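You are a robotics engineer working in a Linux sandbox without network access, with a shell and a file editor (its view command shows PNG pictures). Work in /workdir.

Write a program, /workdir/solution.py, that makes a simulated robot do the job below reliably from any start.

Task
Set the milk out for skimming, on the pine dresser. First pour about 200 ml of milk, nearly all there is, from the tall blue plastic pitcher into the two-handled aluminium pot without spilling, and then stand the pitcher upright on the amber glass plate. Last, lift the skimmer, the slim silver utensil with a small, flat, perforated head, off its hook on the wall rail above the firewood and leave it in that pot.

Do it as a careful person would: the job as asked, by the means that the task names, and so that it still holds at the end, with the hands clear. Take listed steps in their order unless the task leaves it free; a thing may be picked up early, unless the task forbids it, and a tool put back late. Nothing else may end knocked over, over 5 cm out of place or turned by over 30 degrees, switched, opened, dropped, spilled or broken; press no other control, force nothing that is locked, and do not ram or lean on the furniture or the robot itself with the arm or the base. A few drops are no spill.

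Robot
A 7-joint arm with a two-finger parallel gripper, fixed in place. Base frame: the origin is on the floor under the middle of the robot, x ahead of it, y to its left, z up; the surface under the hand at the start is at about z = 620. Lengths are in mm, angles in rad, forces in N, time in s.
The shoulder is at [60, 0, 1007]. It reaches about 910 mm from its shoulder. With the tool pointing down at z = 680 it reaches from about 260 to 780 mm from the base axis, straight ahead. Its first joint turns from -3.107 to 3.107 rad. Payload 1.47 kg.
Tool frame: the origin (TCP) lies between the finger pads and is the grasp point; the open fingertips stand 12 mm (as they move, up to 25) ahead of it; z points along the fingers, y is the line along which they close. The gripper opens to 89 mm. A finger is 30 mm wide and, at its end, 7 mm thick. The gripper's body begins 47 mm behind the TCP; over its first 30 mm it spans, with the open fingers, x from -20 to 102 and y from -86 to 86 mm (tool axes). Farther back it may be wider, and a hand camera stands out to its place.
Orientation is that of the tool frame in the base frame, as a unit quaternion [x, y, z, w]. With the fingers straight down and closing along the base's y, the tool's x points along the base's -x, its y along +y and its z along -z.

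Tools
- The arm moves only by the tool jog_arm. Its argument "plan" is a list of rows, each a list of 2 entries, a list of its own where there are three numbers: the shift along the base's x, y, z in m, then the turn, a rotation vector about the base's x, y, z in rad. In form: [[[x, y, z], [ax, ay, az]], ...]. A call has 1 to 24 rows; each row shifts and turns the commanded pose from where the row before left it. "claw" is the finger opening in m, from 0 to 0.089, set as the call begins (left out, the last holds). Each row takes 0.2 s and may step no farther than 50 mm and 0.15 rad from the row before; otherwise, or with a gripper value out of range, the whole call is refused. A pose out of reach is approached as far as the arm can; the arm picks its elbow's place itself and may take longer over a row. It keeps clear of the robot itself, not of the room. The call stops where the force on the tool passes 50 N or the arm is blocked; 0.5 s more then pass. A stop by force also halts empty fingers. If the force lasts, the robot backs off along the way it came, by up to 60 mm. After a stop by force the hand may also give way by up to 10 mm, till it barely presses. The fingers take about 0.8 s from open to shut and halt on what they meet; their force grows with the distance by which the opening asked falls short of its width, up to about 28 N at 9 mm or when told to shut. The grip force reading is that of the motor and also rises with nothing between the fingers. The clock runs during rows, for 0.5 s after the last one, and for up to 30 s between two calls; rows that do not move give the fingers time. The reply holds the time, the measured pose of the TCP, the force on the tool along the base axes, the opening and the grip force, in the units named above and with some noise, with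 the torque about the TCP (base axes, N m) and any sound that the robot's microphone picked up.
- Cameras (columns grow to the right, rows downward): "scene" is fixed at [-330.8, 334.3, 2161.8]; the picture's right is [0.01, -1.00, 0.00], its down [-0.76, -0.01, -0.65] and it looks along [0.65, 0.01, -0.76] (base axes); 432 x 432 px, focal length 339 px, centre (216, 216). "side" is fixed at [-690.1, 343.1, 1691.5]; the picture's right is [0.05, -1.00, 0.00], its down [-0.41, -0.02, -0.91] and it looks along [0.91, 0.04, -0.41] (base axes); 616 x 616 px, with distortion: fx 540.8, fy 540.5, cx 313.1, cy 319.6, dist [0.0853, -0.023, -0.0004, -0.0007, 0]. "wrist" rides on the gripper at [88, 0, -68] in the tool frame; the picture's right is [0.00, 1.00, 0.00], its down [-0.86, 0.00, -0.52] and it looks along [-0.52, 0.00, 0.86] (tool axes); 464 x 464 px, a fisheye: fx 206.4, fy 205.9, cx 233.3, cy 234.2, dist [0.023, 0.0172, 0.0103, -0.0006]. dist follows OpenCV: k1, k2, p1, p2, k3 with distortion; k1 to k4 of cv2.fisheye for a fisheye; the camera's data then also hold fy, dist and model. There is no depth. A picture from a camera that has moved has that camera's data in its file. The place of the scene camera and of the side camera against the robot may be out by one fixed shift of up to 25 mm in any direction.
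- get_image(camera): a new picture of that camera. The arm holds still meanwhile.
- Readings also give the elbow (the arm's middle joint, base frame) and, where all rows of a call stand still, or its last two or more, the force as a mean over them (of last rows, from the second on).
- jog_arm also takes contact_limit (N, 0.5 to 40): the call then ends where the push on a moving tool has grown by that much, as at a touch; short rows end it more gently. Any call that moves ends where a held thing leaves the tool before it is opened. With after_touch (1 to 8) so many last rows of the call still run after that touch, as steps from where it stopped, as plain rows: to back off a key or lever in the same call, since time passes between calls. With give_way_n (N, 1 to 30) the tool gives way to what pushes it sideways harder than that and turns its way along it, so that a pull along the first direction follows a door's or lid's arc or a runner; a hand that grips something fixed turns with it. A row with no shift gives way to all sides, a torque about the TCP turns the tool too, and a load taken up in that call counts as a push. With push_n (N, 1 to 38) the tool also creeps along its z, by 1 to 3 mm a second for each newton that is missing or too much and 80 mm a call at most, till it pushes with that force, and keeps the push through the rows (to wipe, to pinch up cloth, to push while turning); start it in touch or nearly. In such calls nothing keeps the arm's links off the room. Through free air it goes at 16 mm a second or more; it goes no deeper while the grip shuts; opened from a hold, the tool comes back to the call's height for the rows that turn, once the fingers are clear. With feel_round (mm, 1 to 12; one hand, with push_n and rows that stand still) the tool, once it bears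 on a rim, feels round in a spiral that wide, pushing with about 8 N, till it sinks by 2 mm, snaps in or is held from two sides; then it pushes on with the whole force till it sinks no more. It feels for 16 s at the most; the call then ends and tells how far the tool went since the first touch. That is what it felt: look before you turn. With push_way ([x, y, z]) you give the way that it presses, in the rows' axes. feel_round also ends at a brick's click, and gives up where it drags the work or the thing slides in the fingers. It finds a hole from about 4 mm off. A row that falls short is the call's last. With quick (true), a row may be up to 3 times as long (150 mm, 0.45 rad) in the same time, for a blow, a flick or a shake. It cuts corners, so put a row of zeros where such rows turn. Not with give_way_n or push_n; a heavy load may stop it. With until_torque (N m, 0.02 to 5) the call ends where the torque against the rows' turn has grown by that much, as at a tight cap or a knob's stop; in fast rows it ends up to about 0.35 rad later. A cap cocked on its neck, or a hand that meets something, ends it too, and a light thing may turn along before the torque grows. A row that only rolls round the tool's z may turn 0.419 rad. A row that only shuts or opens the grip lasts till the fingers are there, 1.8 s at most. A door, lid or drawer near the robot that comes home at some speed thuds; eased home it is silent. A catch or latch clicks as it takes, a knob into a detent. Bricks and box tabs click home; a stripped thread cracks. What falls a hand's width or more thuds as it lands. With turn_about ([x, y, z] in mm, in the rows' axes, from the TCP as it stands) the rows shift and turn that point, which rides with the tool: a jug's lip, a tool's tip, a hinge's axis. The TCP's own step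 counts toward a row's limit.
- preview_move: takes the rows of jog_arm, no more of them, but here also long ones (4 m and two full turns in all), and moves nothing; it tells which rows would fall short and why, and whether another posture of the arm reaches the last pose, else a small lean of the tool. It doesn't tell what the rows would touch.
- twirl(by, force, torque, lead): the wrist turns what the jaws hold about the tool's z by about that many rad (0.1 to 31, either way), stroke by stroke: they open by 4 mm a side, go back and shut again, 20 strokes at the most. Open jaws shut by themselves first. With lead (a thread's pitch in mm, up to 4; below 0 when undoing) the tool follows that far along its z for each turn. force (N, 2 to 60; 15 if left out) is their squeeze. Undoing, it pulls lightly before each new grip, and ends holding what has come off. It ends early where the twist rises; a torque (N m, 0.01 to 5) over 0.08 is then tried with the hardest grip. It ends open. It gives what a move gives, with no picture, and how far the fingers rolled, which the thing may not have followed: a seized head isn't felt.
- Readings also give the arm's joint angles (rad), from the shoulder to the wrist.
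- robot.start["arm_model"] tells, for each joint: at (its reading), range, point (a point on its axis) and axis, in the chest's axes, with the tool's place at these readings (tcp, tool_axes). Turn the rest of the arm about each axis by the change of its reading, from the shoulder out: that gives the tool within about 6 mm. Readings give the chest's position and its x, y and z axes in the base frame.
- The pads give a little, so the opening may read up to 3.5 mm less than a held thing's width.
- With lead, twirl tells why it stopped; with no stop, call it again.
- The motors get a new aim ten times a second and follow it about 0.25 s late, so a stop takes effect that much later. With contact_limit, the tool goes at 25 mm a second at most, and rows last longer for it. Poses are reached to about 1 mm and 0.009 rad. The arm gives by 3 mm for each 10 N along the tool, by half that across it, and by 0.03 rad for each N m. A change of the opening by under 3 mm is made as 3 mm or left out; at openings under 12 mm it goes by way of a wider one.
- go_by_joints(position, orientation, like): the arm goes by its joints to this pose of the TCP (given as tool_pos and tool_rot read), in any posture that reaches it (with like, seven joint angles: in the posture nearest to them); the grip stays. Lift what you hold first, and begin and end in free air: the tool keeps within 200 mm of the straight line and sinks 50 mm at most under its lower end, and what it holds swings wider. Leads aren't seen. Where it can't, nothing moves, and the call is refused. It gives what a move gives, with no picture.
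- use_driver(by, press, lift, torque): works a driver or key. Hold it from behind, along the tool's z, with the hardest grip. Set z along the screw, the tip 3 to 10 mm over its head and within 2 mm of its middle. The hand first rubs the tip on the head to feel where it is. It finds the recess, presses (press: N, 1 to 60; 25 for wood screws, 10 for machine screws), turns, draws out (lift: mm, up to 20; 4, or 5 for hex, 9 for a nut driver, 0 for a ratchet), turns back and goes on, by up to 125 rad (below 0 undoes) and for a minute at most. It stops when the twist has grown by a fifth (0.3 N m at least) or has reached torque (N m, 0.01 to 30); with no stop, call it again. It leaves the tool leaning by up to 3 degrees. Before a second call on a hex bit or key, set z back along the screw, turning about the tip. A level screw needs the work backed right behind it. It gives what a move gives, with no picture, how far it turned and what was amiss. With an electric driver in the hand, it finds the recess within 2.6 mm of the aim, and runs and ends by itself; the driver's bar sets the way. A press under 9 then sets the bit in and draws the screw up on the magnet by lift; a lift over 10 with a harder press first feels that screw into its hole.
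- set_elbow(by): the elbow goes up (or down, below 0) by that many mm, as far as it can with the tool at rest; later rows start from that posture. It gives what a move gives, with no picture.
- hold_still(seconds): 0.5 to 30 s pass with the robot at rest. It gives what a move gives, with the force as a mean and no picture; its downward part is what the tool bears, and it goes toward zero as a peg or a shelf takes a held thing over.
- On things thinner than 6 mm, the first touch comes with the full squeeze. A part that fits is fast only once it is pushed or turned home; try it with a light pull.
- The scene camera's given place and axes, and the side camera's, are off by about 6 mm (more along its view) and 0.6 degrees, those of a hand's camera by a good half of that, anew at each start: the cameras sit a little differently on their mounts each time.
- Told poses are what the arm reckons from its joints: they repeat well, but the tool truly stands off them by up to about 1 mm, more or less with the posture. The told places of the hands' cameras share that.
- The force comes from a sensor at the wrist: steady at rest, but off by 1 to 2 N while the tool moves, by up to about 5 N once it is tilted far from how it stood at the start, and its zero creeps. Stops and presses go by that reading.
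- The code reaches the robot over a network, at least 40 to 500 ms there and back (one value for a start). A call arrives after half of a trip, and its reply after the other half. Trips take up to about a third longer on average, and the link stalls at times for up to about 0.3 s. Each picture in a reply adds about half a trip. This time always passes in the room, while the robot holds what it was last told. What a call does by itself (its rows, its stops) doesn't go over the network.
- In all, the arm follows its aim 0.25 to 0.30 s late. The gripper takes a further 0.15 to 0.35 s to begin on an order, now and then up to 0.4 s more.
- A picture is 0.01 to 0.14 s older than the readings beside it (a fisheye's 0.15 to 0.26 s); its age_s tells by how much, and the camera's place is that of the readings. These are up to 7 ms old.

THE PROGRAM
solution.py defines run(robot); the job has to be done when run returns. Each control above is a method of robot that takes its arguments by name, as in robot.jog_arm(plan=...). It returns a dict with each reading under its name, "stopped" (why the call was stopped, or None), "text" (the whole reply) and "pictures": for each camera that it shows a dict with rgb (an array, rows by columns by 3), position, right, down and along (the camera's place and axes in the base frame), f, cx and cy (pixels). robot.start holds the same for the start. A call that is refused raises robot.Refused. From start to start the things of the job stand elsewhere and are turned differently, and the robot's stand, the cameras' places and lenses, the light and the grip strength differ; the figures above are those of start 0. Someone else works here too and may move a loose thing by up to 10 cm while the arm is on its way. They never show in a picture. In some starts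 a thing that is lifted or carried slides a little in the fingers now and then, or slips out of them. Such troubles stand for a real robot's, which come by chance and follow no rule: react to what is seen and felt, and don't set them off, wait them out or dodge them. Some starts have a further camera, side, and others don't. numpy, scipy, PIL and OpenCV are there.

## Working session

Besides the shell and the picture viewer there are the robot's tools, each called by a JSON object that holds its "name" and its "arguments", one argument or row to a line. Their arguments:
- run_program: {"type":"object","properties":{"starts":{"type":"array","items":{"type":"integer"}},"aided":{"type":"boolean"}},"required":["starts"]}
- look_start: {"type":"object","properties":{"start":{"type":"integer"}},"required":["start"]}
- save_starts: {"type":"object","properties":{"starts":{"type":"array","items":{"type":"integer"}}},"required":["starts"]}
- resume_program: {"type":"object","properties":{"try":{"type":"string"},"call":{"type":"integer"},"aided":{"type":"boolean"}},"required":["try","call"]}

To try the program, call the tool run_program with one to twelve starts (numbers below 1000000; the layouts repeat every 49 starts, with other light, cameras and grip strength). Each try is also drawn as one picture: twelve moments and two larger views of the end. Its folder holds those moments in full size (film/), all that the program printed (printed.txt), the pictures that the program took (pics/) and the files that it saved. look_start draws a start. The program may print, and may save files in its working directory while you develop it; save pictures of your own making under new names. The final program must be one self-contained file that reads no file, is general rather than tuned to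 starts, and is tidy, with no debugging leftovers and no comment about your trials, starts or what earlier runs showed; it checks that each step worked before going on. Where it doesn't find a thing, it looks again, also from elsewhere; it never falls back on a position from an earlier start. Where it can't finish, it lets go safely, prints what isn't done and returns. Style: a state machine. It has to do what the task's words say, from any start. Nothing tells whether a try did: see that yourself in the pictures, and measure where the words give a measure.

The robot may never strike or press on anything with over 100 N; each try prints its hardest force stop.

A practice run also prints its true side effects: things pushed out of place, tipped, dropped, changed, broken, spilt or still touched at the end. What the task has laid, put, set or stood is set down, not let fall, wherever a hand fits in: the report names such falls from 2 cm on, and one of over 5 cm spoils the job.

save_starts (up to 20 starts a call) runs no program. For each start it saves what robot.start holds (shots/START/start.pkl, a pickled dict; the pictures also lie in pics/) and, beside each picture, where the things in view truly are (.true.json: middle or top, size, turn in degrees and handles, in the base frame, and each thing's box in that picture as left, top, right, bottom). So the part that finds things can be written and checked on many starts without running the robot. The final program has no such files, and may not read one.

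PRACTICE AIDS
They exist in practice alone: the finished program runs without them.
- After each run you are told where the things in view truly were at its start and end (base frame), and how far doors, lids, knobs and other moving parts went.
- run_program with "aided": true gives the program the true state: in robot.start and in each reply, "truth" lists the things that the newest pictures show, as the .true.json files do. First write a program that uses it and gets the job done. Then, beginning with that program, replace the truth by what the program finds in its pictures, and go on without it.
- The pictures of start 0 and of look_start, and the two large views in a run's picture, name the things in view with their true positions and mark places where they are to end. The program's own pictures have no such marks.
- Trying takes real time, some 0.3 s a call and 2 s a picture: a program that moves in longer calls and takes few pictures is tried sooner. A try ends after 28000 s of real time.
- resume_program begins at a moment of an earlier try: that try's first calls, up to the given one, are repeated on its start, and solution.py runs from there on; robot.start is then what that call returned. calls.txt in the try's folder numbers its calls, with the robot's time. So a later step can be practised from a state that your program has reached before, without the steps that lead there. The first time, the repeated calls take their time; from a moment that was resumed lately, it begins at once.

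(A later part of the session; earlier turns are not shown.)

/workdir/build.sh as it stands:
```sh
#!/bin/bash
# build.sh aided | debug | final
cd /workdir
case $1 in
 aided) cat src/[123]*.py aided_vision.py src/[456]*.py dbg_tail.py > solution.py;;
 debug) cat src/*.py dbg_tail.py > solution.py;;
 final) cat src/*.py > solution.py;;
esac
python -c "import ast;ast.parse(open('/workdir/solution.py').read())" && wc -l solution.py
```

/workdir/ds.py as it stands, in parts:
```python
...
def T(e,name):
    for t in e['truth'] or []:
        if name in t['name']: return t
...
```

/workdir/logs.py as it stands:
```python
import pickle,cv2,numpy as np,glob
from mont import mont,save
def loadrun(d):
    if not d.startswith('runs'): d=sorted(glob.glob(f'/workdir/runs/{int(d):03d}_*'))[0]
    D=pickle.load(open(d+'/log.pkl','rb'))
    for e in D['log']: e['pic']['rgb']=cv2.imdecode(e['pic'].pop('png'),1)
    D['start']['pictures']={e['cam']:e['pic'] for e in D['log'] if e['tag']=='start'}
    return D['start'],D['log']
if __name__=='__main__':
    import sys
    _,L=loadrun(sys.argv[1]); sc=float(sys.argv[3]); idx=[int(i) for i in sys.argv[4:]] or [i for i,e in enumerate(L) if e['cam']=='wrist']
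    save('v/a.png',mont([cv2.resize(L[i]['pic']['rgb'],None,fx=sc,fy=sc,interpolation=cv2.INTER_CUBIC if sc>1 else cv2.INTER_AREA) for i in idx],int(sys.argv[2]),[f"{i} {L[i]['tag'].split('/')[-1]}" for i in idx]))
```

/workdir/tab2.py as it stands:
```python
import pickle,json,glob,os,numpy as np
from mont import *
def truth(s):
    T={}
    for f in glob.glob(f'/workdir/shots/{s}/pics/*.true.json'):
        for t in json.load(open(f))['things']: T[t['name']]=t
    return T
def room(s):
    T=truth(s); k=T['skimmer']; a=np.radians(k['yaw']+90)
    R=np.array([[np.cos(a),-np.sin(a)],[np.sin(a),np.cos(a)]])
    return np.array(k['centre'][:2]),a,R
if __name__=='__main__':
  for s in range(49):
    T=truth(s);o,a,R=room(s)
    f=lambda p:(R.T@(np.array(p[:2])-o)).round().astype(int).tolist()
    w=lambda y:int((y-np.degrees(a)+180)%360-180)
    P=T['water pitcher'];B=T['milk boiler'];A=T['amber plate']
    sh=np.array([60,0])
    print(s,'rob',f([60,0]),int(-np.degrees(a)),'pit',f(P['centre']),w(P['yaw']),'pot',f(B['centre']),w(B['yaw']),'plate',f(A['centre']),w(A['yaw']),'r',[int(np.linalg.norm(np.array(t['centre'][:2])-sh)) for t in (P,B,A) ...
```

```bash
cd /workdir && cat src/60_job.py aided_vision.py dbg_tail.py ds.py
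```

```text
# ---------------------------------------------------------------- the job

MILK_ML, NEWTON_PER_ML = 200.0, 0.0101
WEIGH_TILT, FIRST_TILT, LAST_TILT = 55.0, 81.0, 98.0
# About how much milk (ml) stays in the pitcher at a tilt (degrees).
TILTS, MILK_KEPT = np.array([(70, 215), (75, 160), (80, 105), (84, 58), (87, 33), (90, 18), (LAST_TILT, 0)], float).T
POUR, STAND, SKIMMER = "pour the milk", "stand the pitcher on the plate", "leave the skimmer in the pot"
MAX_TROUBLES, MAX_STATES = 10, 90


class Job:
    """A state machine: each state is a method that does one step, checks it and names the next."""

    def __init__(self, robot):
        self.robot, self.arm, self.model = robot, Arm(robot), ArmModel(robot.start)
        self.home = Arm(robot)
        self.kitchen = Kitchen(self.model, Pose())
        self.holding = self.grip = self.pouring = None
        self.poured, self.tilt = 0.0, FIRST_TILT
        self.to_do = [POUR, STAND, SKIMMER]

    def run(self):
        state, troubles = self.look_around, 0
        for count in itertools.count():
            try:
                state = state()
            except (Trouble, self.robot.Refused) as trouble:
                print(f"{state.__name__}: {trouble}")
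                troubles += 1
                state = None if state == self.give_up else self.recover
            if not state:
                break
            if troubles > MAX_TROUBLES or count > MAX_STATES:
                state = self.give_up
        print("not done: " + "; ".join(self.to_do) if self.to_do else f"done, with about {self.poured:.0f} ml poured")

    # ---- moving

    def plan(self, ways, what):
        """The best way to do a step; ways(pose) gives the step from that pose of the tool.

        An empty hand goes by way of the ready pose if the step is easier from another posture.
        """
        kitchen = self.kitchen
        best = kitchen.planner.best(self.arm.joints, ways(self.arm.pose))
        if not self.holding and (not best or best.cost > 12):
            other = kitchen.planner.best(self.arm.joints, kitchen.afresh(ways(kitchen.ready)))
            if other and (not best or other.cost + 3 < best.cost):
                self.take_posture(kitchen.ready, other.posture)
                return other
        if not best:
            raise Trouble(f"no clear way {what}")
        return best

    def take_posture(self, pose, joints):
        """Takes the empty hand to a place in the open, and there gives the arm this posture."""
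        kitchen = self.kitchen
        goals = [pointing(pose.p, kitchen.toward(turn), rad(30)) for turn in (30, -30, 90)]
        way = kitchen.planner.best(self.arm.joints, kitchen.travels(self.arm.pose, goals))
        if not way:
            raise Trouble("no clear way into the open")
        self.arm.follow(way.legs[0][1:])
        self.arm.take_posture(pose, joints)

    def look_from(self, goals, what):
        """A picture from one of these poses of the empty hand."""
        self.arm.follow(self.plan(lambda start: self.kitchen.travels(start, goals), what).legs[0][1:], claw=0.089)
        return self.arm.look()

    def look_down_at(self, place, height):
        """A picture from above this place, as nearly as the shelves allow."""
        room, goals = self.kitchen.room, []
        spot = room(np.minimum(room.inv()(level(place, height)), (180, np.inf, np.inf)))
        for turn, lean in itertools.product((0, -35, 35, -70), (32, 45)):
            pose = pointing((0, 0, 0), azimuth(spot - self.model.shoulder) + rad(turn), rad(lean))
            goals.append(pose.shifted(spot - pose(CAMERA_AT)))
        return self.look_from(goals, "to look from above")

    def lower(self, goal, early, beyond):
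        """Lowers the load to the pose goal and on till it touches; returns how high over goal that was."""
        self.arm.follow([goal.shifted(early * UP)], 12.0, 0.06)
        self.arm.attempt([goal.shifted(-beyond * UP)], 2.5, contact_limit=2.5)
        self.check_hold()
        return self.arm.pose.p[2] - goal.p[2]

    # ---- holding

    def grasp(self, thing, grip, goal):
        self.arm.follow([goal], 10.0, contact_limit=6)
        self.arm.settle(goal)
        self.arm.set_opening(0)
        self.holding, self.grip = thing, grip
        self.check_hold()

    def holds(self):
        return 9.0 < self.arm.opening < 24.0 if self.holding == "skimmer" else 1.5 < self.arm.opening < 15.0

    def check_hold(self):
        if not self.holds():
            raise Trouble(f"the {self.holding} is not in the fingers, they stand {self.arm.opening:.1f} mm apart")

    def release(self, away):
        self.arm.set_opening(40)
        self.holding = None
        self.arm.follow([away], 12.0)

    def has_slid(self, view):
        """Whether the pitcher has moved in the fingers; the grip is then taken as it is seen."""
        self.check_hold()
        seen = held_pitcher(view, self.grip)
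        if seen is None:
            raise Trouble("the pitcher is not seen in the fingers")
        shift = np.linalg.norm(seen.inv()(PITCHER_POINTS) - self.grip.inv()(PITCHER_POINTS), axis=1).max()
        if shift < 14:
            return False
        print(f"the pitcher has slid in the fingers by up to {shift:.0f} mm")
        self.grip = seen
        return True

    def carry(self, path):
        """Takes the pitcher along the path in short stretches; the last picture, or None once it has slid."""
        p, R = densify([self.arm.pose, *path], 20.0, 0.12)
        for stretch in np.array_split(np.arange(1, len(p)), math.ceil((len(p) - 1) / 4)):
            self.arm.follow([Pose(p[k], R[k]) for k in stretch], 22.0, 0.13)
            view = self.arm.look()
            if self.has_slid(view):
                return None
        return view

    # ---- states: getting to know the place

    def look_around(self):
        """Calibrates the wrist camera on the fingers and finds the dresser, the shelves and the rail."""
        kitchen, start = self.kitchen, self.robot.start["pictures"]
        shots, fixed = [(start["wrist"], self.home.pose, self.home.opening)], [View(start[k]) for k in start if k != "wrist"]
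        for turn in (50, 0, 100, -50):
            ways = [Option(0, [path]) for path in turns(self.arm.pose, pointing(self.home.pose.p, rad(turn), rad(35)))]
            way = kitchen.planner.best(self.arm.joints, Step(ways, [Rules([], ())]))
            if way:
                self.arm.follow(way.legs[0][1:], claw=0.089)
                shots.append(self.arm.shot())
                self.arm.mount_error = find_mount_error(shots)
                room = find_room(fixed, [View(*shot, self.arm.mount_error) for shot in shots])
                if room:
                    kitchen.planner.room = room
                    _, q = kitchen.planner.rank(self.arm.joints, kitchen.travels(self.arm.pose, [kitchen.ready]))[0]
                    kitchen.postures = [self.model.swivelled(q, by) for by in (0.0, 0.8, 1.5)]
                    return self.survey
        print("the dresser is not found")
        return None

    def survey(self):
        """Finds the pitcher, the pot and the plate, and goes on with the first step that is not done."""
        kitchen, views = self.kitchen, []
        for x, y in ((10, 260), (90, 130), (40, 420), (110, 300)):
            goals = [pointing(kitchen.room((x, y, 1200)), kitchen.toward(turn), rad(lean))
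                     for turn, lean in ((20, 32), (45, 32), (70, 32), (0, 32), (45, 45))]
            views.append(self.look_from(goals, "to look at the dresser"))
            if len(views) < 2:
                continue
            kitchen.planner.room = refine_room(views, kitchen.room)
            pitcher = find_pitcher(views[::-1], kitchen.room)
            pot, plate = find_pot(views, kitchen.room, pitcher), find_plate(views, kitchen.room, pitcher)
            missing = [name for name, at in (("upright pitcher", pitcher), ("pot", pot), ("plate", plate)) if at is None]
            if not missing:
                kitchen.pitcher, kitchen.pot, kitchen.plate = pitcher, pot, plate
                return self.take_by_rim if POUR in self.to_do else self.check_pitcher
        raise Trouble("not found: " + ", ".join(missing))

    def sight_pitcher(self):
        """Finds the pitcher and its handle from above."""
        kitchen = self.kitchen
        for _ in range(3):
            view = self.look_down_at(kitchen.pitcher.p, TOP + 390)
            pitcher = find_pitcher([view], kitchen.room)
            if pitcher is None:
                break
            moved, kitchen.pitcher = apart(pitcher.p, kitchen.pitcher.p), pitcher
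            if moved < 30:
                return
        raise Trouble("the pitcher is not seen standing")

    def pitcher_in_place(self):
        seen = find_pitcher([self.arm.look()], self.kitchen.room)
        if seen and apart(seen.p, self.kitchen.pitcher.p) < 8:
            return True
        print("the pitcher is not where it was")
        self.arm.follow([backed(self.arm.pose, 40)], 15.0)
        self.kitchen.pitcher = seen or self.kitchen.pitcher
        return False

    # ---- states: the milk

    def take_by_rim(self):
        kitchen = self.kitchen
        self.sight_pitcher()
        sequel = kitchen.pours if POUR in self.to_do else kitchen.set_downs
        plan = self.plan(lambda start: kitchen.rim_grips(start, sequel), "to take the pitcher by its rim")
        self.arm.follow(plan.legs[0][1:], claw=0.05)
        if not self.pitcher_in_place():
            return self.take_by_rim
        _, goal, lifted = plan.legs[1]
        self.grasp("pitcher", plan.info, goal)
        if not self.carry([lifted]) or POUR not in self.to_do:
            return self.set_aside
        return self.bring_to_pot

    def tip(self, first, last):
        self.arm.follow(self.pouring.path(self.grip, first, last, 4.0)[1:], 20.0, 0.08)

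    def bring_to_pot(self):
        plan = self.plan(lambda start: self.kitchen.pours(start, self.grip), "to pour")
        self.pouring, views = plan.info, []
        if not self.carry(plan.legs[0][1:]):
            return self.set_aside
        for before, tilt in itertools.pairwise((0, 20, 35, 45, WEIGH_TILT)):
            self.tip(before, tilt)
            views.append(self.arm.look())
            if self.has_slid(views[-1]):
                self.tip(tilt, 0)
                return self.set_aside
        if not pot_in_place(views, self.kitchen.pot, self.grip):
            self.tip(WEIGH_TILT, 0)
            raise Trouble("the pot is not seen where it was")
        return self.pour

    def pour(self):
        """Pours in portions and weighs what has gone after each."""
        full = self.arm.load(30) + self.poured * NEWTON_PER_ML
        while POUR in self.to_do and not self.has_slid(self.arm.look()):
            self.tip(WEIGH_TILT, 64)
            self.arm.follow(self.pouring.path(self.grip, 64, self.tilt, 0.6)[1:], 20.0, 0.03)
            self.arm.wait(4.0)
            self.tip(self.tilt, WEIGH_TILT)
            self.poured = (full - self.arm.load(24)) / NEWTON_PER_ML
            print(f"tilt {self.tilt:.1f}: {self.poured:.0f} ml")
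            if self.poured > MILK_ML - 12 or self.tilt >= LAST_TILT:
                self.to_do.remove(POUR)
            keep = np.interp(self.tilt, TILTS, MILK_KEPT) - (MILK_ML - self.poured)
            self.tilt = np.interp(keep, MILK_KEPT[::-1], TILTS[::-1])
        self.tip(WEIGH_TILT, 0)
        self.has_slid(self.arm.look())
        return self.set_aside

    # ---- states: the pitcher

    def set_aside(self, to_look=False):
        """Stands the pitcher on the open dresser for a new grip."""
        kitchen, for_handle = self.kitchen, POUR not in self.to_do and not to_look
        plan = self.plan(lambda start: kitchen.set_downs(start, self.grip, for_handle), "to set the pitcher down")
        if not self.carry(plan.legs[0][1:] + plan.legs[1][1:]):
            return self.recover if to_look else self.set_aside
        _, goal, away = plan.legs[2]
        if self.lower(goal, 15, 14) > 12:
            self.arm.follow([goal.shifted(CARRY_HEIGHT * UP)], 10.0)
            raise Trouble("the pitcher has met something on its way down")
        self.release(away)
        kitchen.pitcher = plan.info
        return self.survey if to_look else self.take_by_handle if for_handle else self.take_by_rim

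    def take_by_handle(self):
        kitchen = self.kitchen
        self.sight_pitcher()
        try:
            plan = self.plan(lambda start: kitchen.handle_grips(start, kitchen.pitcher), "to the handle")
        except Trouble:
            return self.take_by_rim
        self.arm.follow(plan.legs[0][1:], claw=0.045)
        if not self.pitcher_in_place():
            return self.take_by_handle
        self.grasp("pitcher", plan.info, plan.legs[1][1])
        return self.stand_on_plate

    def stand_on_plate(self):
        kitchen = self.kitchen
        plan = self.plan(lambda start: kitchen.stands(start, self.grip), "to the plate")
        view = self.carry(plan.legs[0][1:]) and self.carry(plan.legs[1][1:])
        if not view:
            return self.stand_on_plate
        if not plate_in_place(view, kitchen.plate, self.grip):
            raise Trouble("the plate is not seen where it was")
        over, goal, away = plan.legs[2]
        if self.lower(goal, 20, 12) > 9:
            self.arm.follow([over], 10.0)
            raise Trouble("the pitcher has not come down on the plate's floor")
        self.release(away)
        kitchen.pitcher = goal @ self.grip.inv()
        return self.survey

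    def check_pitcher(self):
        if apart(self.kitchen.pitcher.p, self.kitchen.plate) > 25:
            self.to_do = [STAND, SKIMMER]
            return self.take_by_handle
        self.to_do = [SKIMMER]
        return self.take_skimmer

    # ---- states: the skimmer

    def take_skimmer(self):
        kitchen = self.kitchen
        self.take_posture(self.home.pose, self.home.joints)
        goals = [pointing(kitchen.room((x, y, z)), kitchen.toward(turn), rad(lean)) for x, y, z, turn, lean in
                 ((170, -470, 1440, -10, 100), (170, -470, 1440, -10, 80), (130, -420, 1420, -20, 95))]
        kitchen.skimmer = find_skimmer(self.look_from(goals, "to look at the rail"), kitchen.room)
        plan = self.plan(kitchen.skimmer_grips, "to take the skimmer")
        near, goal, *off_hook, away = plan.legs[1]
        self.arm.follow([near])
        self.arm.look()
        self.arm.follow([backed(goal, 20)], 12.0, claw=0.05)
        self.arm.look()
        self.grasp("skimmer", plan.info, goal)
        self.arm.look()
        self.arm.follow(off_hook, 6.0, 0.04, contact_limit=6)
        self.arm.follow([away], 20.0)
        self.arm.look()
        self.check_hold()
        return self.bring_skimmer

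    def bring_skimmer(self):
        kitchen = self.kitchen
        plan = self.plan(lambda start: kitchen.insertions(start, self.grip), "to the pot")
        for pose in plan.legs[0][1:-2] + plan.legs[0][-1:]:
            self.arm.follow(plan.legs[0][-2:] if pose is plan.legs[0][-1] else [pose], 30.0, 0.1)
            view = self.arm.look()
            self.check_hold()
        self.arm.fixed_views()
        pot = find_pot([view], kitchen.room, kitchen.pitcher)
        if apart(pot.p, kitchen.pot.p) > 8:
            kitchen.pot = pot
            return self.bring_skimmer
        (_, inside, _), (_, rest, away, clear) = plan.legs[1:]
        self.arm.follow([inside], 15.0, 0.06, contact_limit=4)
        print("skimmer down", self.lower(rest, 25, 12))
        self.arm.look()
        self.release(away)
        self.arm.follow([clear], 20.0)
        self.arm.look()
        self.arm.fixed_views()
        self.to_do.remove(SKIMMER)
        return None

    # ---- states: when a step has not worked

    def recover(self):
        """Sets down what is held, or backs away if the fingers are empty, and looks at everything again."""
        if self.holding and self.holds():
            return self.set_aside(to_look=True) if self.holding == "pitcher" else self.bring_skimmer
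        self.holding = None
        self.arm.attempt([backed(self.arm.pose, HOVER)], 12.0, contact_limit=8)
        return self.survey

    def give_up(self):
        return None


def run(robot):
    Job(robot).run()

# ---- practice only: the true state in place of vision
TRUTH={}
def note(reply):
    for t in reply.get('truth') or []: TRUTH[t['name']]=t
def find_room(*a):
    k=TRUTH['skimmer']; return yawed((*k['centre'][:2],0),rad(k['yaw']+90))@Pose((-402,520,0))
def refine_room(views,room): return room
def find_pitcher(*a):
    t=TRUTH['water pitcher']; h=rad(t['yaw'])
    return yawed(level(t['centre'],t['foot_top_z'][0])-17*heading(h),h) if t.get('tilt',0)<8 else None
def find_pot(*a): return yawed(level(TRUTH['milk boiler']['centre'],TOP),rad(TRUTH['milk boiler']['yaw']))
def find_plate(*a): return level(TRUTH['amber plate']['centre'],TOP)
def pot_in_place(v,pot,g): return apart(pot.p,find_pot().p)<12
def plate_in_place(v,p,g): return apart(p,find_plate())<12
def find_skimmer(*a):
    t=TRUTH['skimmer']; return yawed(level(t['centre'],SKIMMER_TIP),rad(t['yaw']+90))


# ---- practice only: logs every call and picture
import pickle, sys, time, traceback
_run = run
class _Proxy:
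    def __init__(s, robot):
        s._r = robot; s.Refused = robot.Refused; s.start = robot.start; s.log = []; s.trace = []; s.last = robot.start; s.n = 0
        s.seen = {}
        s._pics(robot.start, 'start')
    def _pics(s, rep, tag):
        if 'note' in globals(): note(rep)
        for cam, pic in (rep.get('pictures') or {}).items():
            pic = dict(pic); pic['png'] = cv2.imencode('.png', pic.pop('rgb'))[1]
            s.log.append(dict(tag=tag, cam=cam, pic=pic, call=s.n, truth=rep.get('truth'), tool_pos=s.last['tool_pos'], tool_rot=s.last['tool_rot'],
                              w=s.last['gripper_width'], q=s.last['joint angles']))
        for t in rep.get('truth') or []:
            if t['name'] not in ('water pitcher', 'milk boiler', 'amber plate', 'skimmer'): continue
            o = s.seen.get(t['name']); s.seen[t['name']] = t
            if not o or np.abs(np.subtract(o['centre'], t['centre'])).max() > 1.5:
                s.trace.append(f"      truth {t['name']} {t['centre']} yaw {t.get('yaw')} tilt {t.get('tilt')} z {t.get('foot_top_z')}")
    def __getattr__(s, name):
        f = getattr(s._r, name)
        def call(**k):
            tags = [fr.name for fr in traceback.extract_stack()[:-1] if fr.name not in ('run', '<module>', 'shot', 'wait', 'look_from', 'fixed_views', '<listcomp>', 'jog', 'attempt', 'look', '_run', '_run_code', '_run_module_as_main', 'follow')]
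            tag = '/'.join(tags[-2:])
            rep = f(**k); s.n += 1
            if 'tool_pos' in rep: s.last = rep
            opt = {a: b for a, b in k.items() if a != 'plan'}
            s.trace.append(f"{s.n} t{rep.get('t', 0):.0f} {tag} {name[:3]}{len(k.get('plan', []))} {opt or ''} p{np.round(s.last['tool_pos'])} w{s.last['gripper_width']} g{s.last['grasp_force']} F{s.last.get('mean force', s.last['wrist_force'])} T{s.last['ft_torque']} {rep.get('stopped') or ''} {rep.get('sound') or ''}"
                           + (' ' + ' | '.join(l for l in rep['text'].split('\n') if any(x in l for x in ('sound', 'heard', 'short', 'left', 'slip', 'slid'))) if 'text' in rep else ''))
            s._pics(rep, tag)
            return rep
        return call
def run(robot):
    P = _Proxy(robot); t0 = time.process_time()
    try:
        _run(P)
    except Exception:
        print(' < '.join(f'{f.name}:{f.lineno}' for f in traceback.extract_tb(sys.exc_info()[2])[:2:-1]), repr(sys.exc_info()[1]))
    finally:
        print(f'calls {P.n} pics {len(P.log)} cpu {time.process_time() - t0:.0f} t {P.last["t"]}')
        pickle.dump(dict(log=P.log, start={k: v for k, v in robot.start.items() if k != 'pictures'}), open('log.pkl', 'wb'))
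        open('trace.txt', 'w').write('\n'.join(P.trace) + '\n')
"""dataset helpers for the vision work"""
import glob,sys,os,time,pickle
G=globals()
for f in ['src/10_geometry.py','src/20_planner.py']+sorted(glob.glob('src/3*.py')): exec(compile(open(f).read(),f,'exec'),G)
import tab2
from mont import mont,save,load
from logs import loadrun
np.set_printoptions(precision=1,suppress=True,linewidth=170)
def tpose(e): return Pose(e['tool_pos'],Rotation.from_quat(e['tool_rot']).as_matrix())
def view(e,me=(0,0,0)): return View(e['pic'],tpose(e),e['w'],me) if e['cam']=='wrist' else View(e['pic'])
def T(e,name):
    for t in e['truth'] or []:
        if name in t['name']: return t
def true_room(things):
    k=[t for t in things if t['name']=='skimmer'][0]; return yawed((*k['centre'][:2],0),rad(k['yaw']+90))@Pose((-402,520,0))
def true_pitcher(t): h=rad(t['yaw']); return yawed(level(t['centre'],t['centre'][2]-70)-17*heading(h),h)
def runs(*ns):
    for d in sorted(glob.glob('runs/*/log.pkl')):
        d=d[:-8]; n=int(d[5:8])
        if (n in ns if ns else n>=9):
            s,L=loadrun(d)
            yield d[5:].replace('_start','/'),s,L
def tag(e): return e['tag'].split('/')[-1]
def start_views(s):
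    tool=tpose(s); return [View(p,tool,s['gripper_width']) if c=='wrist' else View(p) for c,p in s['pictures'].items()]
def draw(im,v,pts,c=(0,255,0),sc=1):
    for u in v.project(np.reshape(pts,(-1,3))): cv2.circle(im,tuple(((u+.5)*sc-.5).round().astype(int).tolist()),1 if sc>1 else 0,c,-1)
def mount(name,L):
    f='v/mount.pkl'; C=pickle.load(open(f,'rb')) if os.path.exists(f) else {}
    if name not in C:
        C[name]=find_mount_error([(e['pic'],tpose(e),e['w']) for e in L if e['cam']=='wrist' and e['w']>87][:3]); pickle.dump(C,open(f,'wb'))
    return C[name]
def rect(v,c,z,half,step=1.5,R=np.eye(3)):
    u=np.arange(half,-half,-step); P=level(c,z)+u[:,None,None]*R[:,0]+u[None,:,None]*R[:,1]; uv=v.project(P).astype(np.float32)
    im=cv2.remap(np.clip(np.sqrt(v.rgb/255)*330-50,0,255).astype(np.uint8),uv[...,0],uv[...,1],cv2.INTER_CUBIC); im[cv2.remap(v.clear,uv[...,0],uv[...,1],cv2.INTER_NEAREST)==0]//=3
    return im
```

```bash
cd /workdir; cat mont.py logs.py tr.sh; ls; ls runs
```

```text
import pickle,sys,numpy as np,cv2
def mont(imgs,cols,labels=None):
    h=max(i.shape[0] for i in imgs);w=max(i.shape[1] for i in imgs)
    rows=(len(imgs)+cols-1)//cols
    M=np.zeros((rows*h,cols*w,3),np.uint8)
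    for k,i in enumerate(imgs):
        i=np.ascontiguousarray(i)
        if i.ndim==2: i=np.dstack([i]*3)
        if labels: cv2.putText(i,str(labels[k]),(4,16),0,0.55,(255,255,0),2)
        M[k//cols*h:k//cols*h+i.shape[0],k%cols*w:k%cols*w+i.shape[1]]=i
    return M
def save(p,im): cv2.imwrite(p,im[...,::-1] if im.ndim==3 else im)
def load(s): return pickle.load(open(f'/workdir/shots/{s}/start.pkl','rb'))
if __name__=='__main__':
    cam=sys.argv[1]; ss=[int(x) for x in sys.argv[3:]]
    save(f'v/m_{cam}.png',mont([load(s)['pictures'][cam]['rgb'].copy() for s in ss],int(sys.argv[2]),ss))
import pickle,cv2,numpy as np,glob
from mont import mont,save
def loadrun(d):
    if not d.startswith('runs'): d=sorted(glob.glob(f'/workdir/runs/{int(d):03d}_*'))[0]
    D=pickle.load(open(d+'/log.pkl','rb'))
    for e in D['log']: e['pic']['rgb']=cv2.imdecode(e['pic'].pop('png'),1)
    D['start']['pictures']={e['cam']:e['pic'] for e in D['log'] if e['tag']=='start'}
    return D['start'],D['log']
if __name__=='__main__':
    import sys
    _,L=loadrun(sys.argv[1]); sc=float(sys.argv[3]); idx=[int(i) for i in sys.argv[4:]] or [i for i,e in enumerate(L) if e['cam']=='wrist']
    save('v/a.png',mont([cv2.resize(L[i]['pic']['rgb'],None,fx=sc,fy=sc,interpolation=cv2.INTER_CUBIC if sc>1 else cv2.INTER_AREA) for i in idx],int(sys.argv[2]),[f"{i} {L[i]['tag'].split('/')[-1]}" for i in idx]))
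#!/bin/bash
# tr.sh rundir from to [width]: compact trace
grep -v -E "get0|load jog|hol0 \{'seconds': 0.5" $1/trace.txt | sed -E "s/ +/ /g; s/\.0,/,/g; s/\.0\]/]/g; s/stopped in row/STOP/; s/the force on the tool changed.*/touch/; s/contact_limit/cl/; s/_run_module_as_main.//; s/water pitcher/pit/; s/ T\[[^]]*\]//; s/ truth//" | awk -v a=$2 -v b=$3 '/^[0-9]/{n=$1} n>=a&&n<=b' | cut -c1-${4:-150}
aided_vision.py
body.py
build.sh
cam.py
dbg_tail.py
ds.py
exp_common.py
exp_tail.py
kin.py
logs.py
m1.txt
m2.txt
mock.py
mont.py
pics
plan_test.py
plan_test2.py
runs
shots
showlog.py
solution.py
src
src_old
start0
t1.py
t2.py
t3.py
t4.py
t5.py
t6.py
tab.py
tab2.py
tr.sh
v
why.py
xlib.py
004_start19
005_start10
006_start10
007_start19
008_start19
009_start19
010_start0
010_start1
010_start2
010_start3
010_start4
010_start5
011_start0
011_start3
011_start5
```

```bash
cd /workdir && ./build.sh aided && df -h . | tail -1 && du -sh runs/011_start0
```

```text
1292 solution.py
/dev/vda        252G  2.0G   80G   3% /
30M	runs/011_start0
```

{"name": "run_program", "arguments": {
  "starts": [6,7,8,9,11,12,17,27,35,40],
  "aided": true
}}

```text
start 6: the program ran to its end; ended at 299 s after 197 calls; force stops 0; side effects: water pitcher is still touched; picture: runs/012_start6/film.png
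truly, at the start (base frame, mm): water pitcher middle [353.0, 582.0, 935.0], turned -162.0 degrees; milk boiler middle [457.0, 279.0, 930.0], turned -180.0 degrees; amber plate middle [622.0, 601.0, 877.0], turned 89.0 degrees; skimmer middle [676.0, -330.0, 1453.0], turned -90.0 degrees; iron skillet middle [676.0, -130.0, 1454.0], turned -90.0 degrees; enamel mug middle [644.0, 283.0, 1239.0], turned -90.0 degrees
truly, at the end (base frame, mm): water pitcher middle [351.0, 514.0, 970.0], turned -163.0 degrees; milk boiler middle [457.0, 279.0, 930.0], turned -180.0 degrees; amber plate middle [622.0, 601.0, 877.0], turned 89.0 degrees; skimmer middle [676.0, -330.0, 1453.0], turned -90.0 degrees; enamel mug middle [644.0, 448.0, 1239.0], turned -91.0 degrees; open tin of beeswax middle [368.0, 770.0, 876.0], turned 90.0 degrees; enamel mug middle [646.0, 615.0, 1239.0], turned -90.0 degrees; enamel mug middle [644.0, 283.0, 1239.0], turned -90.0 degrees; felt polishing pad middle [546.0, 769.0, 876.0]; scrubbing brush middle [638.0, 780.0, 882.0], turned 100.0 degrees
truly, parts that move: dresser top drawer slides from 0 (shut) to 304 (open) mm: 0 at the start, 0 to 0 on the way, 0 at the end
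tilt 81.0: 155 ml
tilt 85.2: 219 ml
the pitcher has slid in the fingers by up to 24 mm
set_aside: the pitcher is not seen in the fingers
recover: the pitcher is not seen in the fingers
recover: the pitcher is not seen in the fingers
recover: the pitcher is not seen in the fingers
recover: the pitcher is not seen in the fingers
recover: the pitcher is not seen in the fingers
recover: the pitcher is not seen in the fingers
recover: the pitcher is not seen in the fingers
recover: the pitcher is not seen in the fingers
recover: the pitcher is not seen in the fingers
recover: the pitcher is not seen in the fingers
not done: stand the pitcher on the plate; leave the skimmer in the pot
calls 197 pics 39 cpu 12 t 298.2

start 7: the program ran to its end; ended at 377 s after 245 calls; force stops 0; side effects: none; picture: runs/012_start7/film.png
truly, at the start (base frame, mm): water pitcher middle [324.0, 598.0, 935.0], turned 14.0 degrees; milk boiler middle [397.0, 282.0, 930.0], turned 52.0 degrees; amber plate middle [595.0, 594.0, 877.0], turned -87.0 degrees; skimmer middle [676.0, -330.0, 1453.0], turned -90.0 degrees; iron skillet middle [676.0, -130.0, 1454.0], turned -90.0 degrees; enamel mug middle [644.0, 283.0, 1239.0], turned -90.0 degrees
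truly, at the end (base frame, mm): water pitcher middle [584.0, 582.0, 939.0], turned -135.0 degrees; milk boiler middle [397.0, 282.0, 930.0], turned 52.0 degrees; amber plate middle [595.0, 594.0, 877.0], turned -87.0 degrees; skimmer middle [363.0, 334.0, 992.0], turned 36.0 degrees; enamel mug middle [644.0, 283.0, 1239.0], turned -90.0 degrees; enamel mug middle [644.0, 448.0, 1239.0], turned -91.0 degrees; enamel mug middle [646.0, 615.0, 1239.0], turned -90.0 degrees
truly, parts that move: dresser top drawer slides from 0 (shut) to 304 (open) mm: 0 at the start, 0 to 0 on the way, 0 at the end
tilt 81.0: 116 ml
tilt 93.9: 224 ml
the pitcher has slid in the fingers by up to 19 mm
the pitcher has slid in the fingers by up to 15 mm
skimmer down -0.11927386770753401
done, with about 224 ml poured
calls 245 pics 51 cpu 13 t 375.7

start 8: the program ran to its end; ended at 768 s after 547 calls; force stops 0; side effects: none; picture: runs/012_start8/film.png
truly, at the start (base frame, mm): water pitcher middle [379.0, 482.0, 935.0], turned -120.0 degrees; milk boiler middle [508.0, 174.0, 930.0], turned -15.0 degrees; amber plate middle [600.0, 505.0, 877.0], turned 90.0 degrees; skimmer middle [676.0, -430.0, 1453.0], turned -90.0 degrees; enamel mug middle [644.0, 183.0, 1239.0], turned -90.0 degrees; enamel mug middle [644.0, 348.0, 1239.0], turned -91.0 degrees
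truly, at the end (base frame, mm): water pitcher middle [583.0, 505.0, 939.0], turned -180.0 degrees; milk boiler middle [508.0, 174.0, 930.0], turned -15.0 degrees; amber plate middle [600.0, 505.0, 877.0], turned 90.0 degrees; skimmer middle [470.0, 124.0, 994.0], turned -34.0 degrees; enamel mug middle [644.0, 183.0, 1239.0], turned -90.0 degrees; enamel mug middle [644.0, 348.0, 1239.0], turned -91.0 degrees
truly, parts that move: dresser top drawer slides from 0 (shut) to 304 (open) mm: 0 at the start, 0 to 0 on the way, 0 at the end
the pitcher has slid in the fingers by up to 17 mm
the pitcher has slid in the fingers by up to 15 mm
the pitcher has slid in the fingers by up to 16 mm
the pitcher has slid in the fingers by up to 15 mm
the pitcher has slid in the fingers by up to 15 mm
the pitcher has slid in the fingers by up to 15 mm
the pitcher has slid in the fingers by up to 14 mm
the pitcher has slid in the fingers by up to 15 mm
the pitcher has slid in the fingers by up to 15 mm
the pitcher has slid in the fingers by up to 22 mm
the pitcher has slid in the fingers by up to 16 mm
the pitcher has slid in the fingers by up to 15 mm
the pitcher has slid in the fingers by up to 16 mm
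the pitcher has slid in the fingers by up to 16 mm
tilt 81.0: 119 ml
tilt 92.5: 208 ml
skimmer down 4.589965141456332
done, with about 208 ml poured
calls 547 pics 127 cpu 47 t 767.5

start 9: the program ran to its end; ended at 369 s after 250 calls; force stops 0; side effects: none; picture: runs/012_start9/film.png
truly, at the start (base frame, mm): water pitcher middle [395.0, 505.0, 935.0], turned -95.0 degrees; milk boiler middle [372.0, 214.0, 930.0], turned -94.0 degrees; amber plate middle [600.0, 471.0, 877.0], turned 166.0 degrees; skimmer middle [676.0, -380.0, 1453.0], turned -90.0 degrees; iron skillet middle [676.0, -180.0, 1454.0], turned -90.0 degrees; enamel mug middle [644.0, 233.0, 1239.0], turned -90.0 degrees
truly, at the end (base frame, mm): water pitcher middle [583.0, 466.0, 939.0], turned -162.0 degrees; milk boiler middle [372.0, 214.0, 930.0], turned -94.0 degrees; amber plate middle [600.0, 471.0, 877.0], turned 166.0 degrees; skimmer middle [339.0, 266.0, 993.0], turned 34.0 degrees; enamel mug middle [644.0, 233.0, 1239.0], turned -90.0 degrees; enamel mug middle [644.0, 398.0, 1239.0], turned -91.0 degrees
truly, parts that move: dresser top drawer slides from 0 (shut) to 304 (open) mm: 0 at the start, 0 to 0 on the way, 0 at the end
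tilt 81.0: 155 ml
tilt 85.2: 189 ml
the pitcher has slid in the fingers by up to 42 mm
stand_on_plate: no clear way to the plate
the pitcher has slid in the fingers by up to 38 mm
the pitcher has slid in the fingers by up to 48 mm
skimmer down 6.729177002952838
done, with about 189 ml poured
calls 250 pics 51 cpu 12 t 368.4

start 11: the program ran to its end; ended at 372 s after 218 calls; force stops 0; side effects: none; picture: runs/012_start11/film.png
truly, at the start (base frame, mm): water pitcher middle [343.0, 524.0, 935.0], turned -152.0 degrees; milk boiler middle [463.0, 179.0, 930.0], turned 169.0 degrees; amber plate middle [554.0, 470.0, 877.0], turned 90.0 degrees; skimmer middle [676.0, -430.0, 1453.0], turned -90.0 degrees; enamel mug middle [644.0, 183.0, 1239.0], turned -90.0 degrees; iron skillet middle [676.0, -230.0, 1454.0], turned -90.0 degrees
truly, at the end (base frame, mm): water pitcher middle [538.0, 466.0, 939.0], turned -163.0 degrees; milk boiler middle [463.0, 179.0, 930.0], turned 169.0 degrees; amber plate middle [554.0, 470.0, 877.0], turned 90.0 degrees; skimmer middle [466.0, 241.0, 992.0], turned 1.0 degrees; enamel mug middle [644.0, 183.0, 1239.0], turned -90.0 degrees; enamel mug middle [644.0, 348.0, 1239.0], turned -91.0 degrees; enamel mug middle [646.0, 515.0, 1239.0], turned -90.0 degrees; preserve jar middle [643.0, 293.0, 1550.0], turned -96.0 degrees; preserve jar middle [644.0, 179.0, 1575.0], turned -92.0 degrees
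truly, parts that move: dresser top drawer slides from 0 (shut) to 304 (open) mm: 0 at the start, 0 to 0 on the way, 0 at the end
tilt 81.0: 147 ml
tilt 86.1: 200 ml
skimmer down 3.0291770029527925
done, with about 200 ml poured
calls 218 pics 41 cpu 14 t 370.0

start 12: the program ran to its end; ended at 608 s after 474 calls; force stops 0; side effects: water pitcher is still touched; picture: runs/012_start12/film.png
truly, at the start (base frame, mm): water pitcher middle [-20.0, 522.0, 935.0], turned 121.0 degrees; milk boiler middle [229.0, 407.0, 930.0], turned 135.0 degrees; amber plate middle [158.0, 714.0, 877.0], turned -135.0 degrees; skimmer middle [817.0, 138.0, 1453.0], turned -45.0 degrees
truly, at the end (base frame, mm): water pitcher middle [25.0, 463.0, 975.0], turned 124.0 degrees; milk boiler middle [229.0, 407.0, 930.0], turned 135.0 degrees; amber plate middle [158.0, 714.0, 877.0], turned -135.0 degrees; skimmer middle [817.0, 138.0, 1453.0], turned -45.0 degrees; open tin of beeswax middle [-124.0, 690.0, 876.0], turned 135.0 degrees; enamel mug middle [244.0, 666.0, 1239.0], turned -46.0 degrees; felt polishing pad middle [-51.0, 824.0, 876.0]; enamel mug middle [361.0, 549.0, 1239.0], turned -45.0 degrees; enamel mug middle [128.0, 786.0, 1239.0], turned -45.0 degrees
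truly, parts that move: dresser top drawer slides from 0 (shut) to 304 (open) mm: 0 at the start, 0 to 0 on the way, 0 at the end
the pitcher has slid in the fingers by up to 19 mm
the pitcher has slid in the fingers by up to 27 mm
the pitcher has slid in the fingers by up to 33 mm
bring_to_pot: the pitcher is not seen in the fingers
the pitcher has slid in the fingers by up to 18 mm
bring_to_pot: the pitcher is not seen in the fingers
the pitcher has slid in the fingers by up to 27 mm
bring_to_pot: the pitcher is not seen in the fingers
the pitcher has slid in the fingers by up to 33 mm
bring_to_pot: the pitcher is not seen in the fingers
the pitcher has slid in the fingers by up to 33 mm
the pitcher has slid in the fingers by up to 33 mm
bring_to_pot: the pitcher is not seen in the fingers
the pitcher has slid in the fingers by up to 33 mm
the pitcher has slid in the fingers by up to 33 mm
bring_to_pot: the pitcher is not seen in the fingers
recover: the pitcher is not seen in the fingers
recover: the pitcher is not seen in the fingers
recover: the pitcher is not seen in the fingers
recover: the pitcher is not seen in the fingers
recover: the pitcher is not seen in the fingers
not done: pour the milk; stand the pitcher on the plate; leave the skimmer in the pot
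calls 474 pics 128 cpu 46 t 607.6

start 17: the program ran to its end; ended at 354 s after 220 calls; force stops 0; side effects: none; picture: runs/012_start17/film.png
truly, at the start (base frame, mm): water pitcher middle [-11.0, 651.0, 935.0], turned -53.0 degrees; milk boiler middle [215.0, 371.0, 930.0], turned 25.0 degrees; amber plate middle [153.0, 747.0, 877.0], turned 135.0 degrees; skimmer middle [817.0, 138.0, 1453.0], turned -45.0 degrees
truly, at the end (base frame, mm): water pitcher middle [153.0, 730.0, 939.0], turned -90.0 degrees; milk boiler middle [215.0, 371.0, 930.0], turned 25.0 degrees; amber plate middle [153.0, 747.0, 877.0], turned 135.0 degrees; skimmer middle [259.0, 327.0, 994.0], turned 41.0 degrees; enamel mug middle [361.0, 549.0, 1239.0], turned -45.0 degrees
truly, parts that move: dresser top drawer slides from 0 (shut) to 304 (open) mm: 0 at the start, 0 to 0 on the way, 0 at the end
tilt 81.0: 144 ml
tilt 86.4: 200 ml
skimmer down -3.1773648117157336
done, with about 200 ml poured
calls 220 pics 43 cpu 17 t 353.3

start 27: the program ran to its end; ended at 469 s after 270 calls; force stops 0; side effects: none; picture: runs/012_start27/film.png
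truly, at the start (base frame, mm): water pitcher middle [36.0, 437.0, 935.0], turned -135.0 degrees; milk boiler middle [173.0, 374.0, 930.0], turned 45.0 degrees; amber plate middle [141.0, 663.0, 877.0], turned 155.0 degrees; skimmer middle [817.0, 138.0, 1453.0], turned -45.0 degrees
truly, at the end (base frame, mm): water pitcher middle [133.0, 649.0, 939.0], turned -119.0 degrees; milk boiler middle [173.0, 374.0, 930.0], turned 45.0 degrees; amber plate middle [141.0, 663.0, 877.0], turned 155.0 degrees; skimmer middle [220.0, 332.0, 994.0], turned 48.0 degrees; enamel mug middle [361.0, 549.0, 1239.0], turned -45.0 degrees; enamel mug middle [244.0, 666.0, 1239.0], turned -46.0 degrees
truly, parts that move: dresser top drawer slides from 0 (shut) to 304 (open) mm: 0 at the start, 0 to 0 on the way, 0 at the end
the pitcher has slid in the fingers by up to 19 mm
tilt 81.0: 188 ml
tilt 82.0: 166 ml
tilt 85.3: 204 ml
the pitcher has slid in the fingers by up to 49 mm
skimmer down -1.877364811715779
done, with about 204 ml poured
calls 270 pics 48 cpu 21 t 467.1

start 35: the program ran to its end; ended at 353 s after 236 calls; force stops 0; side effects: none; picture: runs/012_start35/film.png
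truly, at the start (base frame, mm): water pitcher middle [-2.0, 489.0, 935.0], turned -133.0 degrees; milk boiler middle [209.0, 366.0, 930.0], turned 67.0 degrees; amber plate middle [145.0, 699.0, 877.0], turned 63.0 degrees; skimmer middle [817.0, 138.0, 1453.0], turned -45.0 degrees
truly, at the end (base frame, mm): water pitcher middle [136.0, 685.0, 939.0], turned -120.0 degrees; milk boiler middle [209.0, 366.0, 930.0], turned 67.0 degrees; amber plate middle [145.0, 699.0, 877.0], turned 63.0 degrees; skimmer middle [253.0, 322.0, 994.0], turned 49.0 degrees; enamel mug middle [361.0, 549.0, 1239.0], turned -45.0 degrees
truly, parts that move: dresser top drawer slides from 0 (shut) to 304 (open) mm: 0 at the start, 0 to 0 on the way, 0 at the end; lighter trigger slides from 0 (shut) to 4 (open) mm: -0 at the start, -0 to -0 on the way, -0 at the end
tilt 81.0: 99 ml
tilt 98.0: 212 ml
the pitcher has slid in the fingers by up to 18 mm
skimmer down -2.5773648117158245
done, with about 212 ml poured
calls 236 pics 47 cpu 19 t 352.5

start 40: the program ran to its end; ended at 371 s after 210 calls; force stops 0; side effects: none; picture: runs/012_start40/film.png
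truly, at the start (base frame, mm): water pitcher middle [374.0, 449.0, 935.0], turned -147.0 degrees; milk boiler middle [469.0, 170.0, 930.0], turned 6.0 degrees; amber plate middle [598.0, 433.0, 877.0], turned 174.0 degrees; skimmer middle [676.0, -430.0, 1453.0], turned -90.0 degrees; enamel mug middle [644.0, 183.0, 1239.0], turned -90.0 degrees; enamel mug middle [644.0, 348.0, 1239.0], turned -91.0 degrees
truly, at the end (base frame, mm): water pitcher middle [586.0, 422.0, 939.0], turned -135.0 degrees; milk boiler middle [469.0, 170.0, 930.0], turned 6.0 degrees; amber plate middle [598.0, 433.0, 877.0], turned 174.0 degrees; skimmer middle [468.0, 108.0, 994.0], turned -4.0 degrees; enamel mug middle [644.0, 183.0, 1239.0], turned -90.0 degrees; enamel mug middle [644.0, 348.0, 1239.0], turned -91.0 degrees; iron skillet middle [676.0, -230.0, 1454.0], turned -90.0 degrees
truly, parts that move: dresser top drawer slides from 0 (shut) to 304 (open) mm: 0 at the start, 0 to 0 on the way, 0 at the end
tilt 81.0: 144 ml
tilt 86.5: 188 ml
skimmer down 0.11321844366898404
done, with about 188 ml poured
calls 210 pics 40 cpu 10 t 369.4
```

```bash
cd /workdir && cat > t1.py <<'E'
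from ds import *
s,L=loadrun('runs/012_start12')
for i,e in enumerate(L[:24]):
    t=T(e,'pitcher')
    print(i,e['cam'],e['tag'],e['w'],np.round(e['tool_pos']),t and {k:t[k] for k in t if k in('centre','yaw','tilt')})
print(T(L[12],'pitcher'))
E
python t1.py; python logs.py runs/012_start12 5 0.55 7 8 9 10 11 12 13 14 15 16
```

```text
0 scene start 88.8 [ 327.   -2. 1229.] {'centre': [-20.0, 522.0, 935.0], 'yaw': 121.0, 'tilt': 0}
1 wrist start 88.8 [ 327.   -2. 1229.] {'centre': [-20.0, 522.0, 935.0], 'yaw': 121.0, 'tilt': 0}
2 side start 88.8 [ 327.   -2. 1229.] {'centre': [-20.0, 522.0, 935.0], 'yaw': 121.0, 'tilt': 0}
3 wrist look_around 88.8 [ 327.   -2. 1229.] {'centre': [-20.0, 522.0, 935.0], 'yaw': 121.0, 'tilt': 0}
4 wrist survey 88.8 [ -11.  412. 1200.] {'centre': [-20.0, 522.0, 935.0], 'yaw': 121.0, 'tilt': 0}
5 wrist survey 88.8 [ 137.  377. 1200.] {'centre': [-20.0, 522.0, 935.0], 'yaw': 121.0, 'tilt': 0}
6 wrist sight_pitcher/look_down_at 88.8 [  15.  478. 1151.] {'centre': [-20.0, 522.0, 935.0], 'yaw': 121.0, 'tilt': 0}
7 wrist take_by_rim/pitcher_in_place 50.0 [ -11.  459. 1048.] {'centre': [-20.0, 522.0, 935.0], 'yaw': 121.0, 'tilt': 0}
8 wrist take_by_rim/carry 7.6 [ -10.  459. 1017.] {'centre': [-21.0, 521.0, 973.0], 'yaw': 122.0, 'tilt': 1}
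9 wrist set_aside/carry 7.6 [  -4.  456. 1019.] {'centre': [-20.0, 519.0, 977.0], 'yaw': 121.0, 'tilt': 7}
10 wrist sight_pitcher/look_down_at 88.8 [   8.  477. 1151.] {'centre': [-27.0, 518.0, 935.0], 'yaw': 129.0, 'tilt': 0}
11 wrist take_by_rim/pitcher_in_place 50.0 [ -21.  458. 1047.] {'centre': [-27.0, 518.0, 935.0], 'yaw': 129.0, 'tilt': 0}
12 wrist take_by_rim/carry 6.1 [ -21.  456. 1017.] {'centre': [-28.0, 517.0, 975.0], 'yaw': 130.0, 'tilt': 1}
13 wrist set_aside/carry 6.1 [  -6.  454. 1016.] {'centre': [-19.0, 516.0, 978.0], 'yaw': 129.0, 'tilt': 11}
14 wrist sight_pitcher/look_down_at 88.4 [   8.  477. 1151.] {'centre': [-27.0, 507.0, 935.0], 'yaw': 144.0, 'tilt': 0}
15 wrist take_by_rim/pitcher_in_place 49.6 [ -18.  449. 1047.] {'centre': [-27.0, 507.0, 935.0], 'yaw': 144.0, 'tilt': 0}
16 wrist take_by_rim/carry 5.7 [ -18.  449. 1017.] {'centre': [-28.0, 507.0, 975.0], 'yaw': 144.0, 'tilt': 0}
17 wrist set_aside/carry 5.7 [  -2.  453. 1016.] {'centre': [-19.0, 512.0, 979.0], 'yaw': 143.0, 'tilt': 13}
18 wrist sight_pitcher/look_down_at 88.8 [   8.  476. 1150.] {'centre': [-26.0, 504.0, 935.0], 'yaw': 160.0, 'tilt': 0}
19 wrist take_by_rim/pitcher_in_place 50.0 [ -14.  450. 1047.] {'centre': [-26.0, 504.0, 935.0], 'yaw': 160.0, 'tilt': 0}
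20 wrist take_by_rim/carry 7.6 [ -14.  450. 1018.] {'centre': [-27.0, 504.0, 975.0], 'yaw': 161.0, 'tilt': 1}
21 wrist bring_to_pot/carry 7.6 [  -2.  436. 1017.] {'centre': [4.0, 491.0, 975.0], 'yaw': 141.0, 'tilt': 0}
22 wrist bring_to_pot/carry 7.6 [   9.  422. 1017.] {'centre': [33.0, 471.0, 975.0], 'yaw': 121.0, 'tilt': 1}
23 wrist bring_to_pot 7.6 [  26.  418. 1048.] {'centre': [36.0, 471.0, 1005.0], 'yaw': 119.0, 'tilt': 20}
{'name': 'water pitcher', 'centre': [-28.0, 517.0, 975.0], 'size': [139.0, 100.0, 140.0], 'yaw': 130.0, 'tilt': 1, 'foot_top_z': [904.0, 1045.0]}
```

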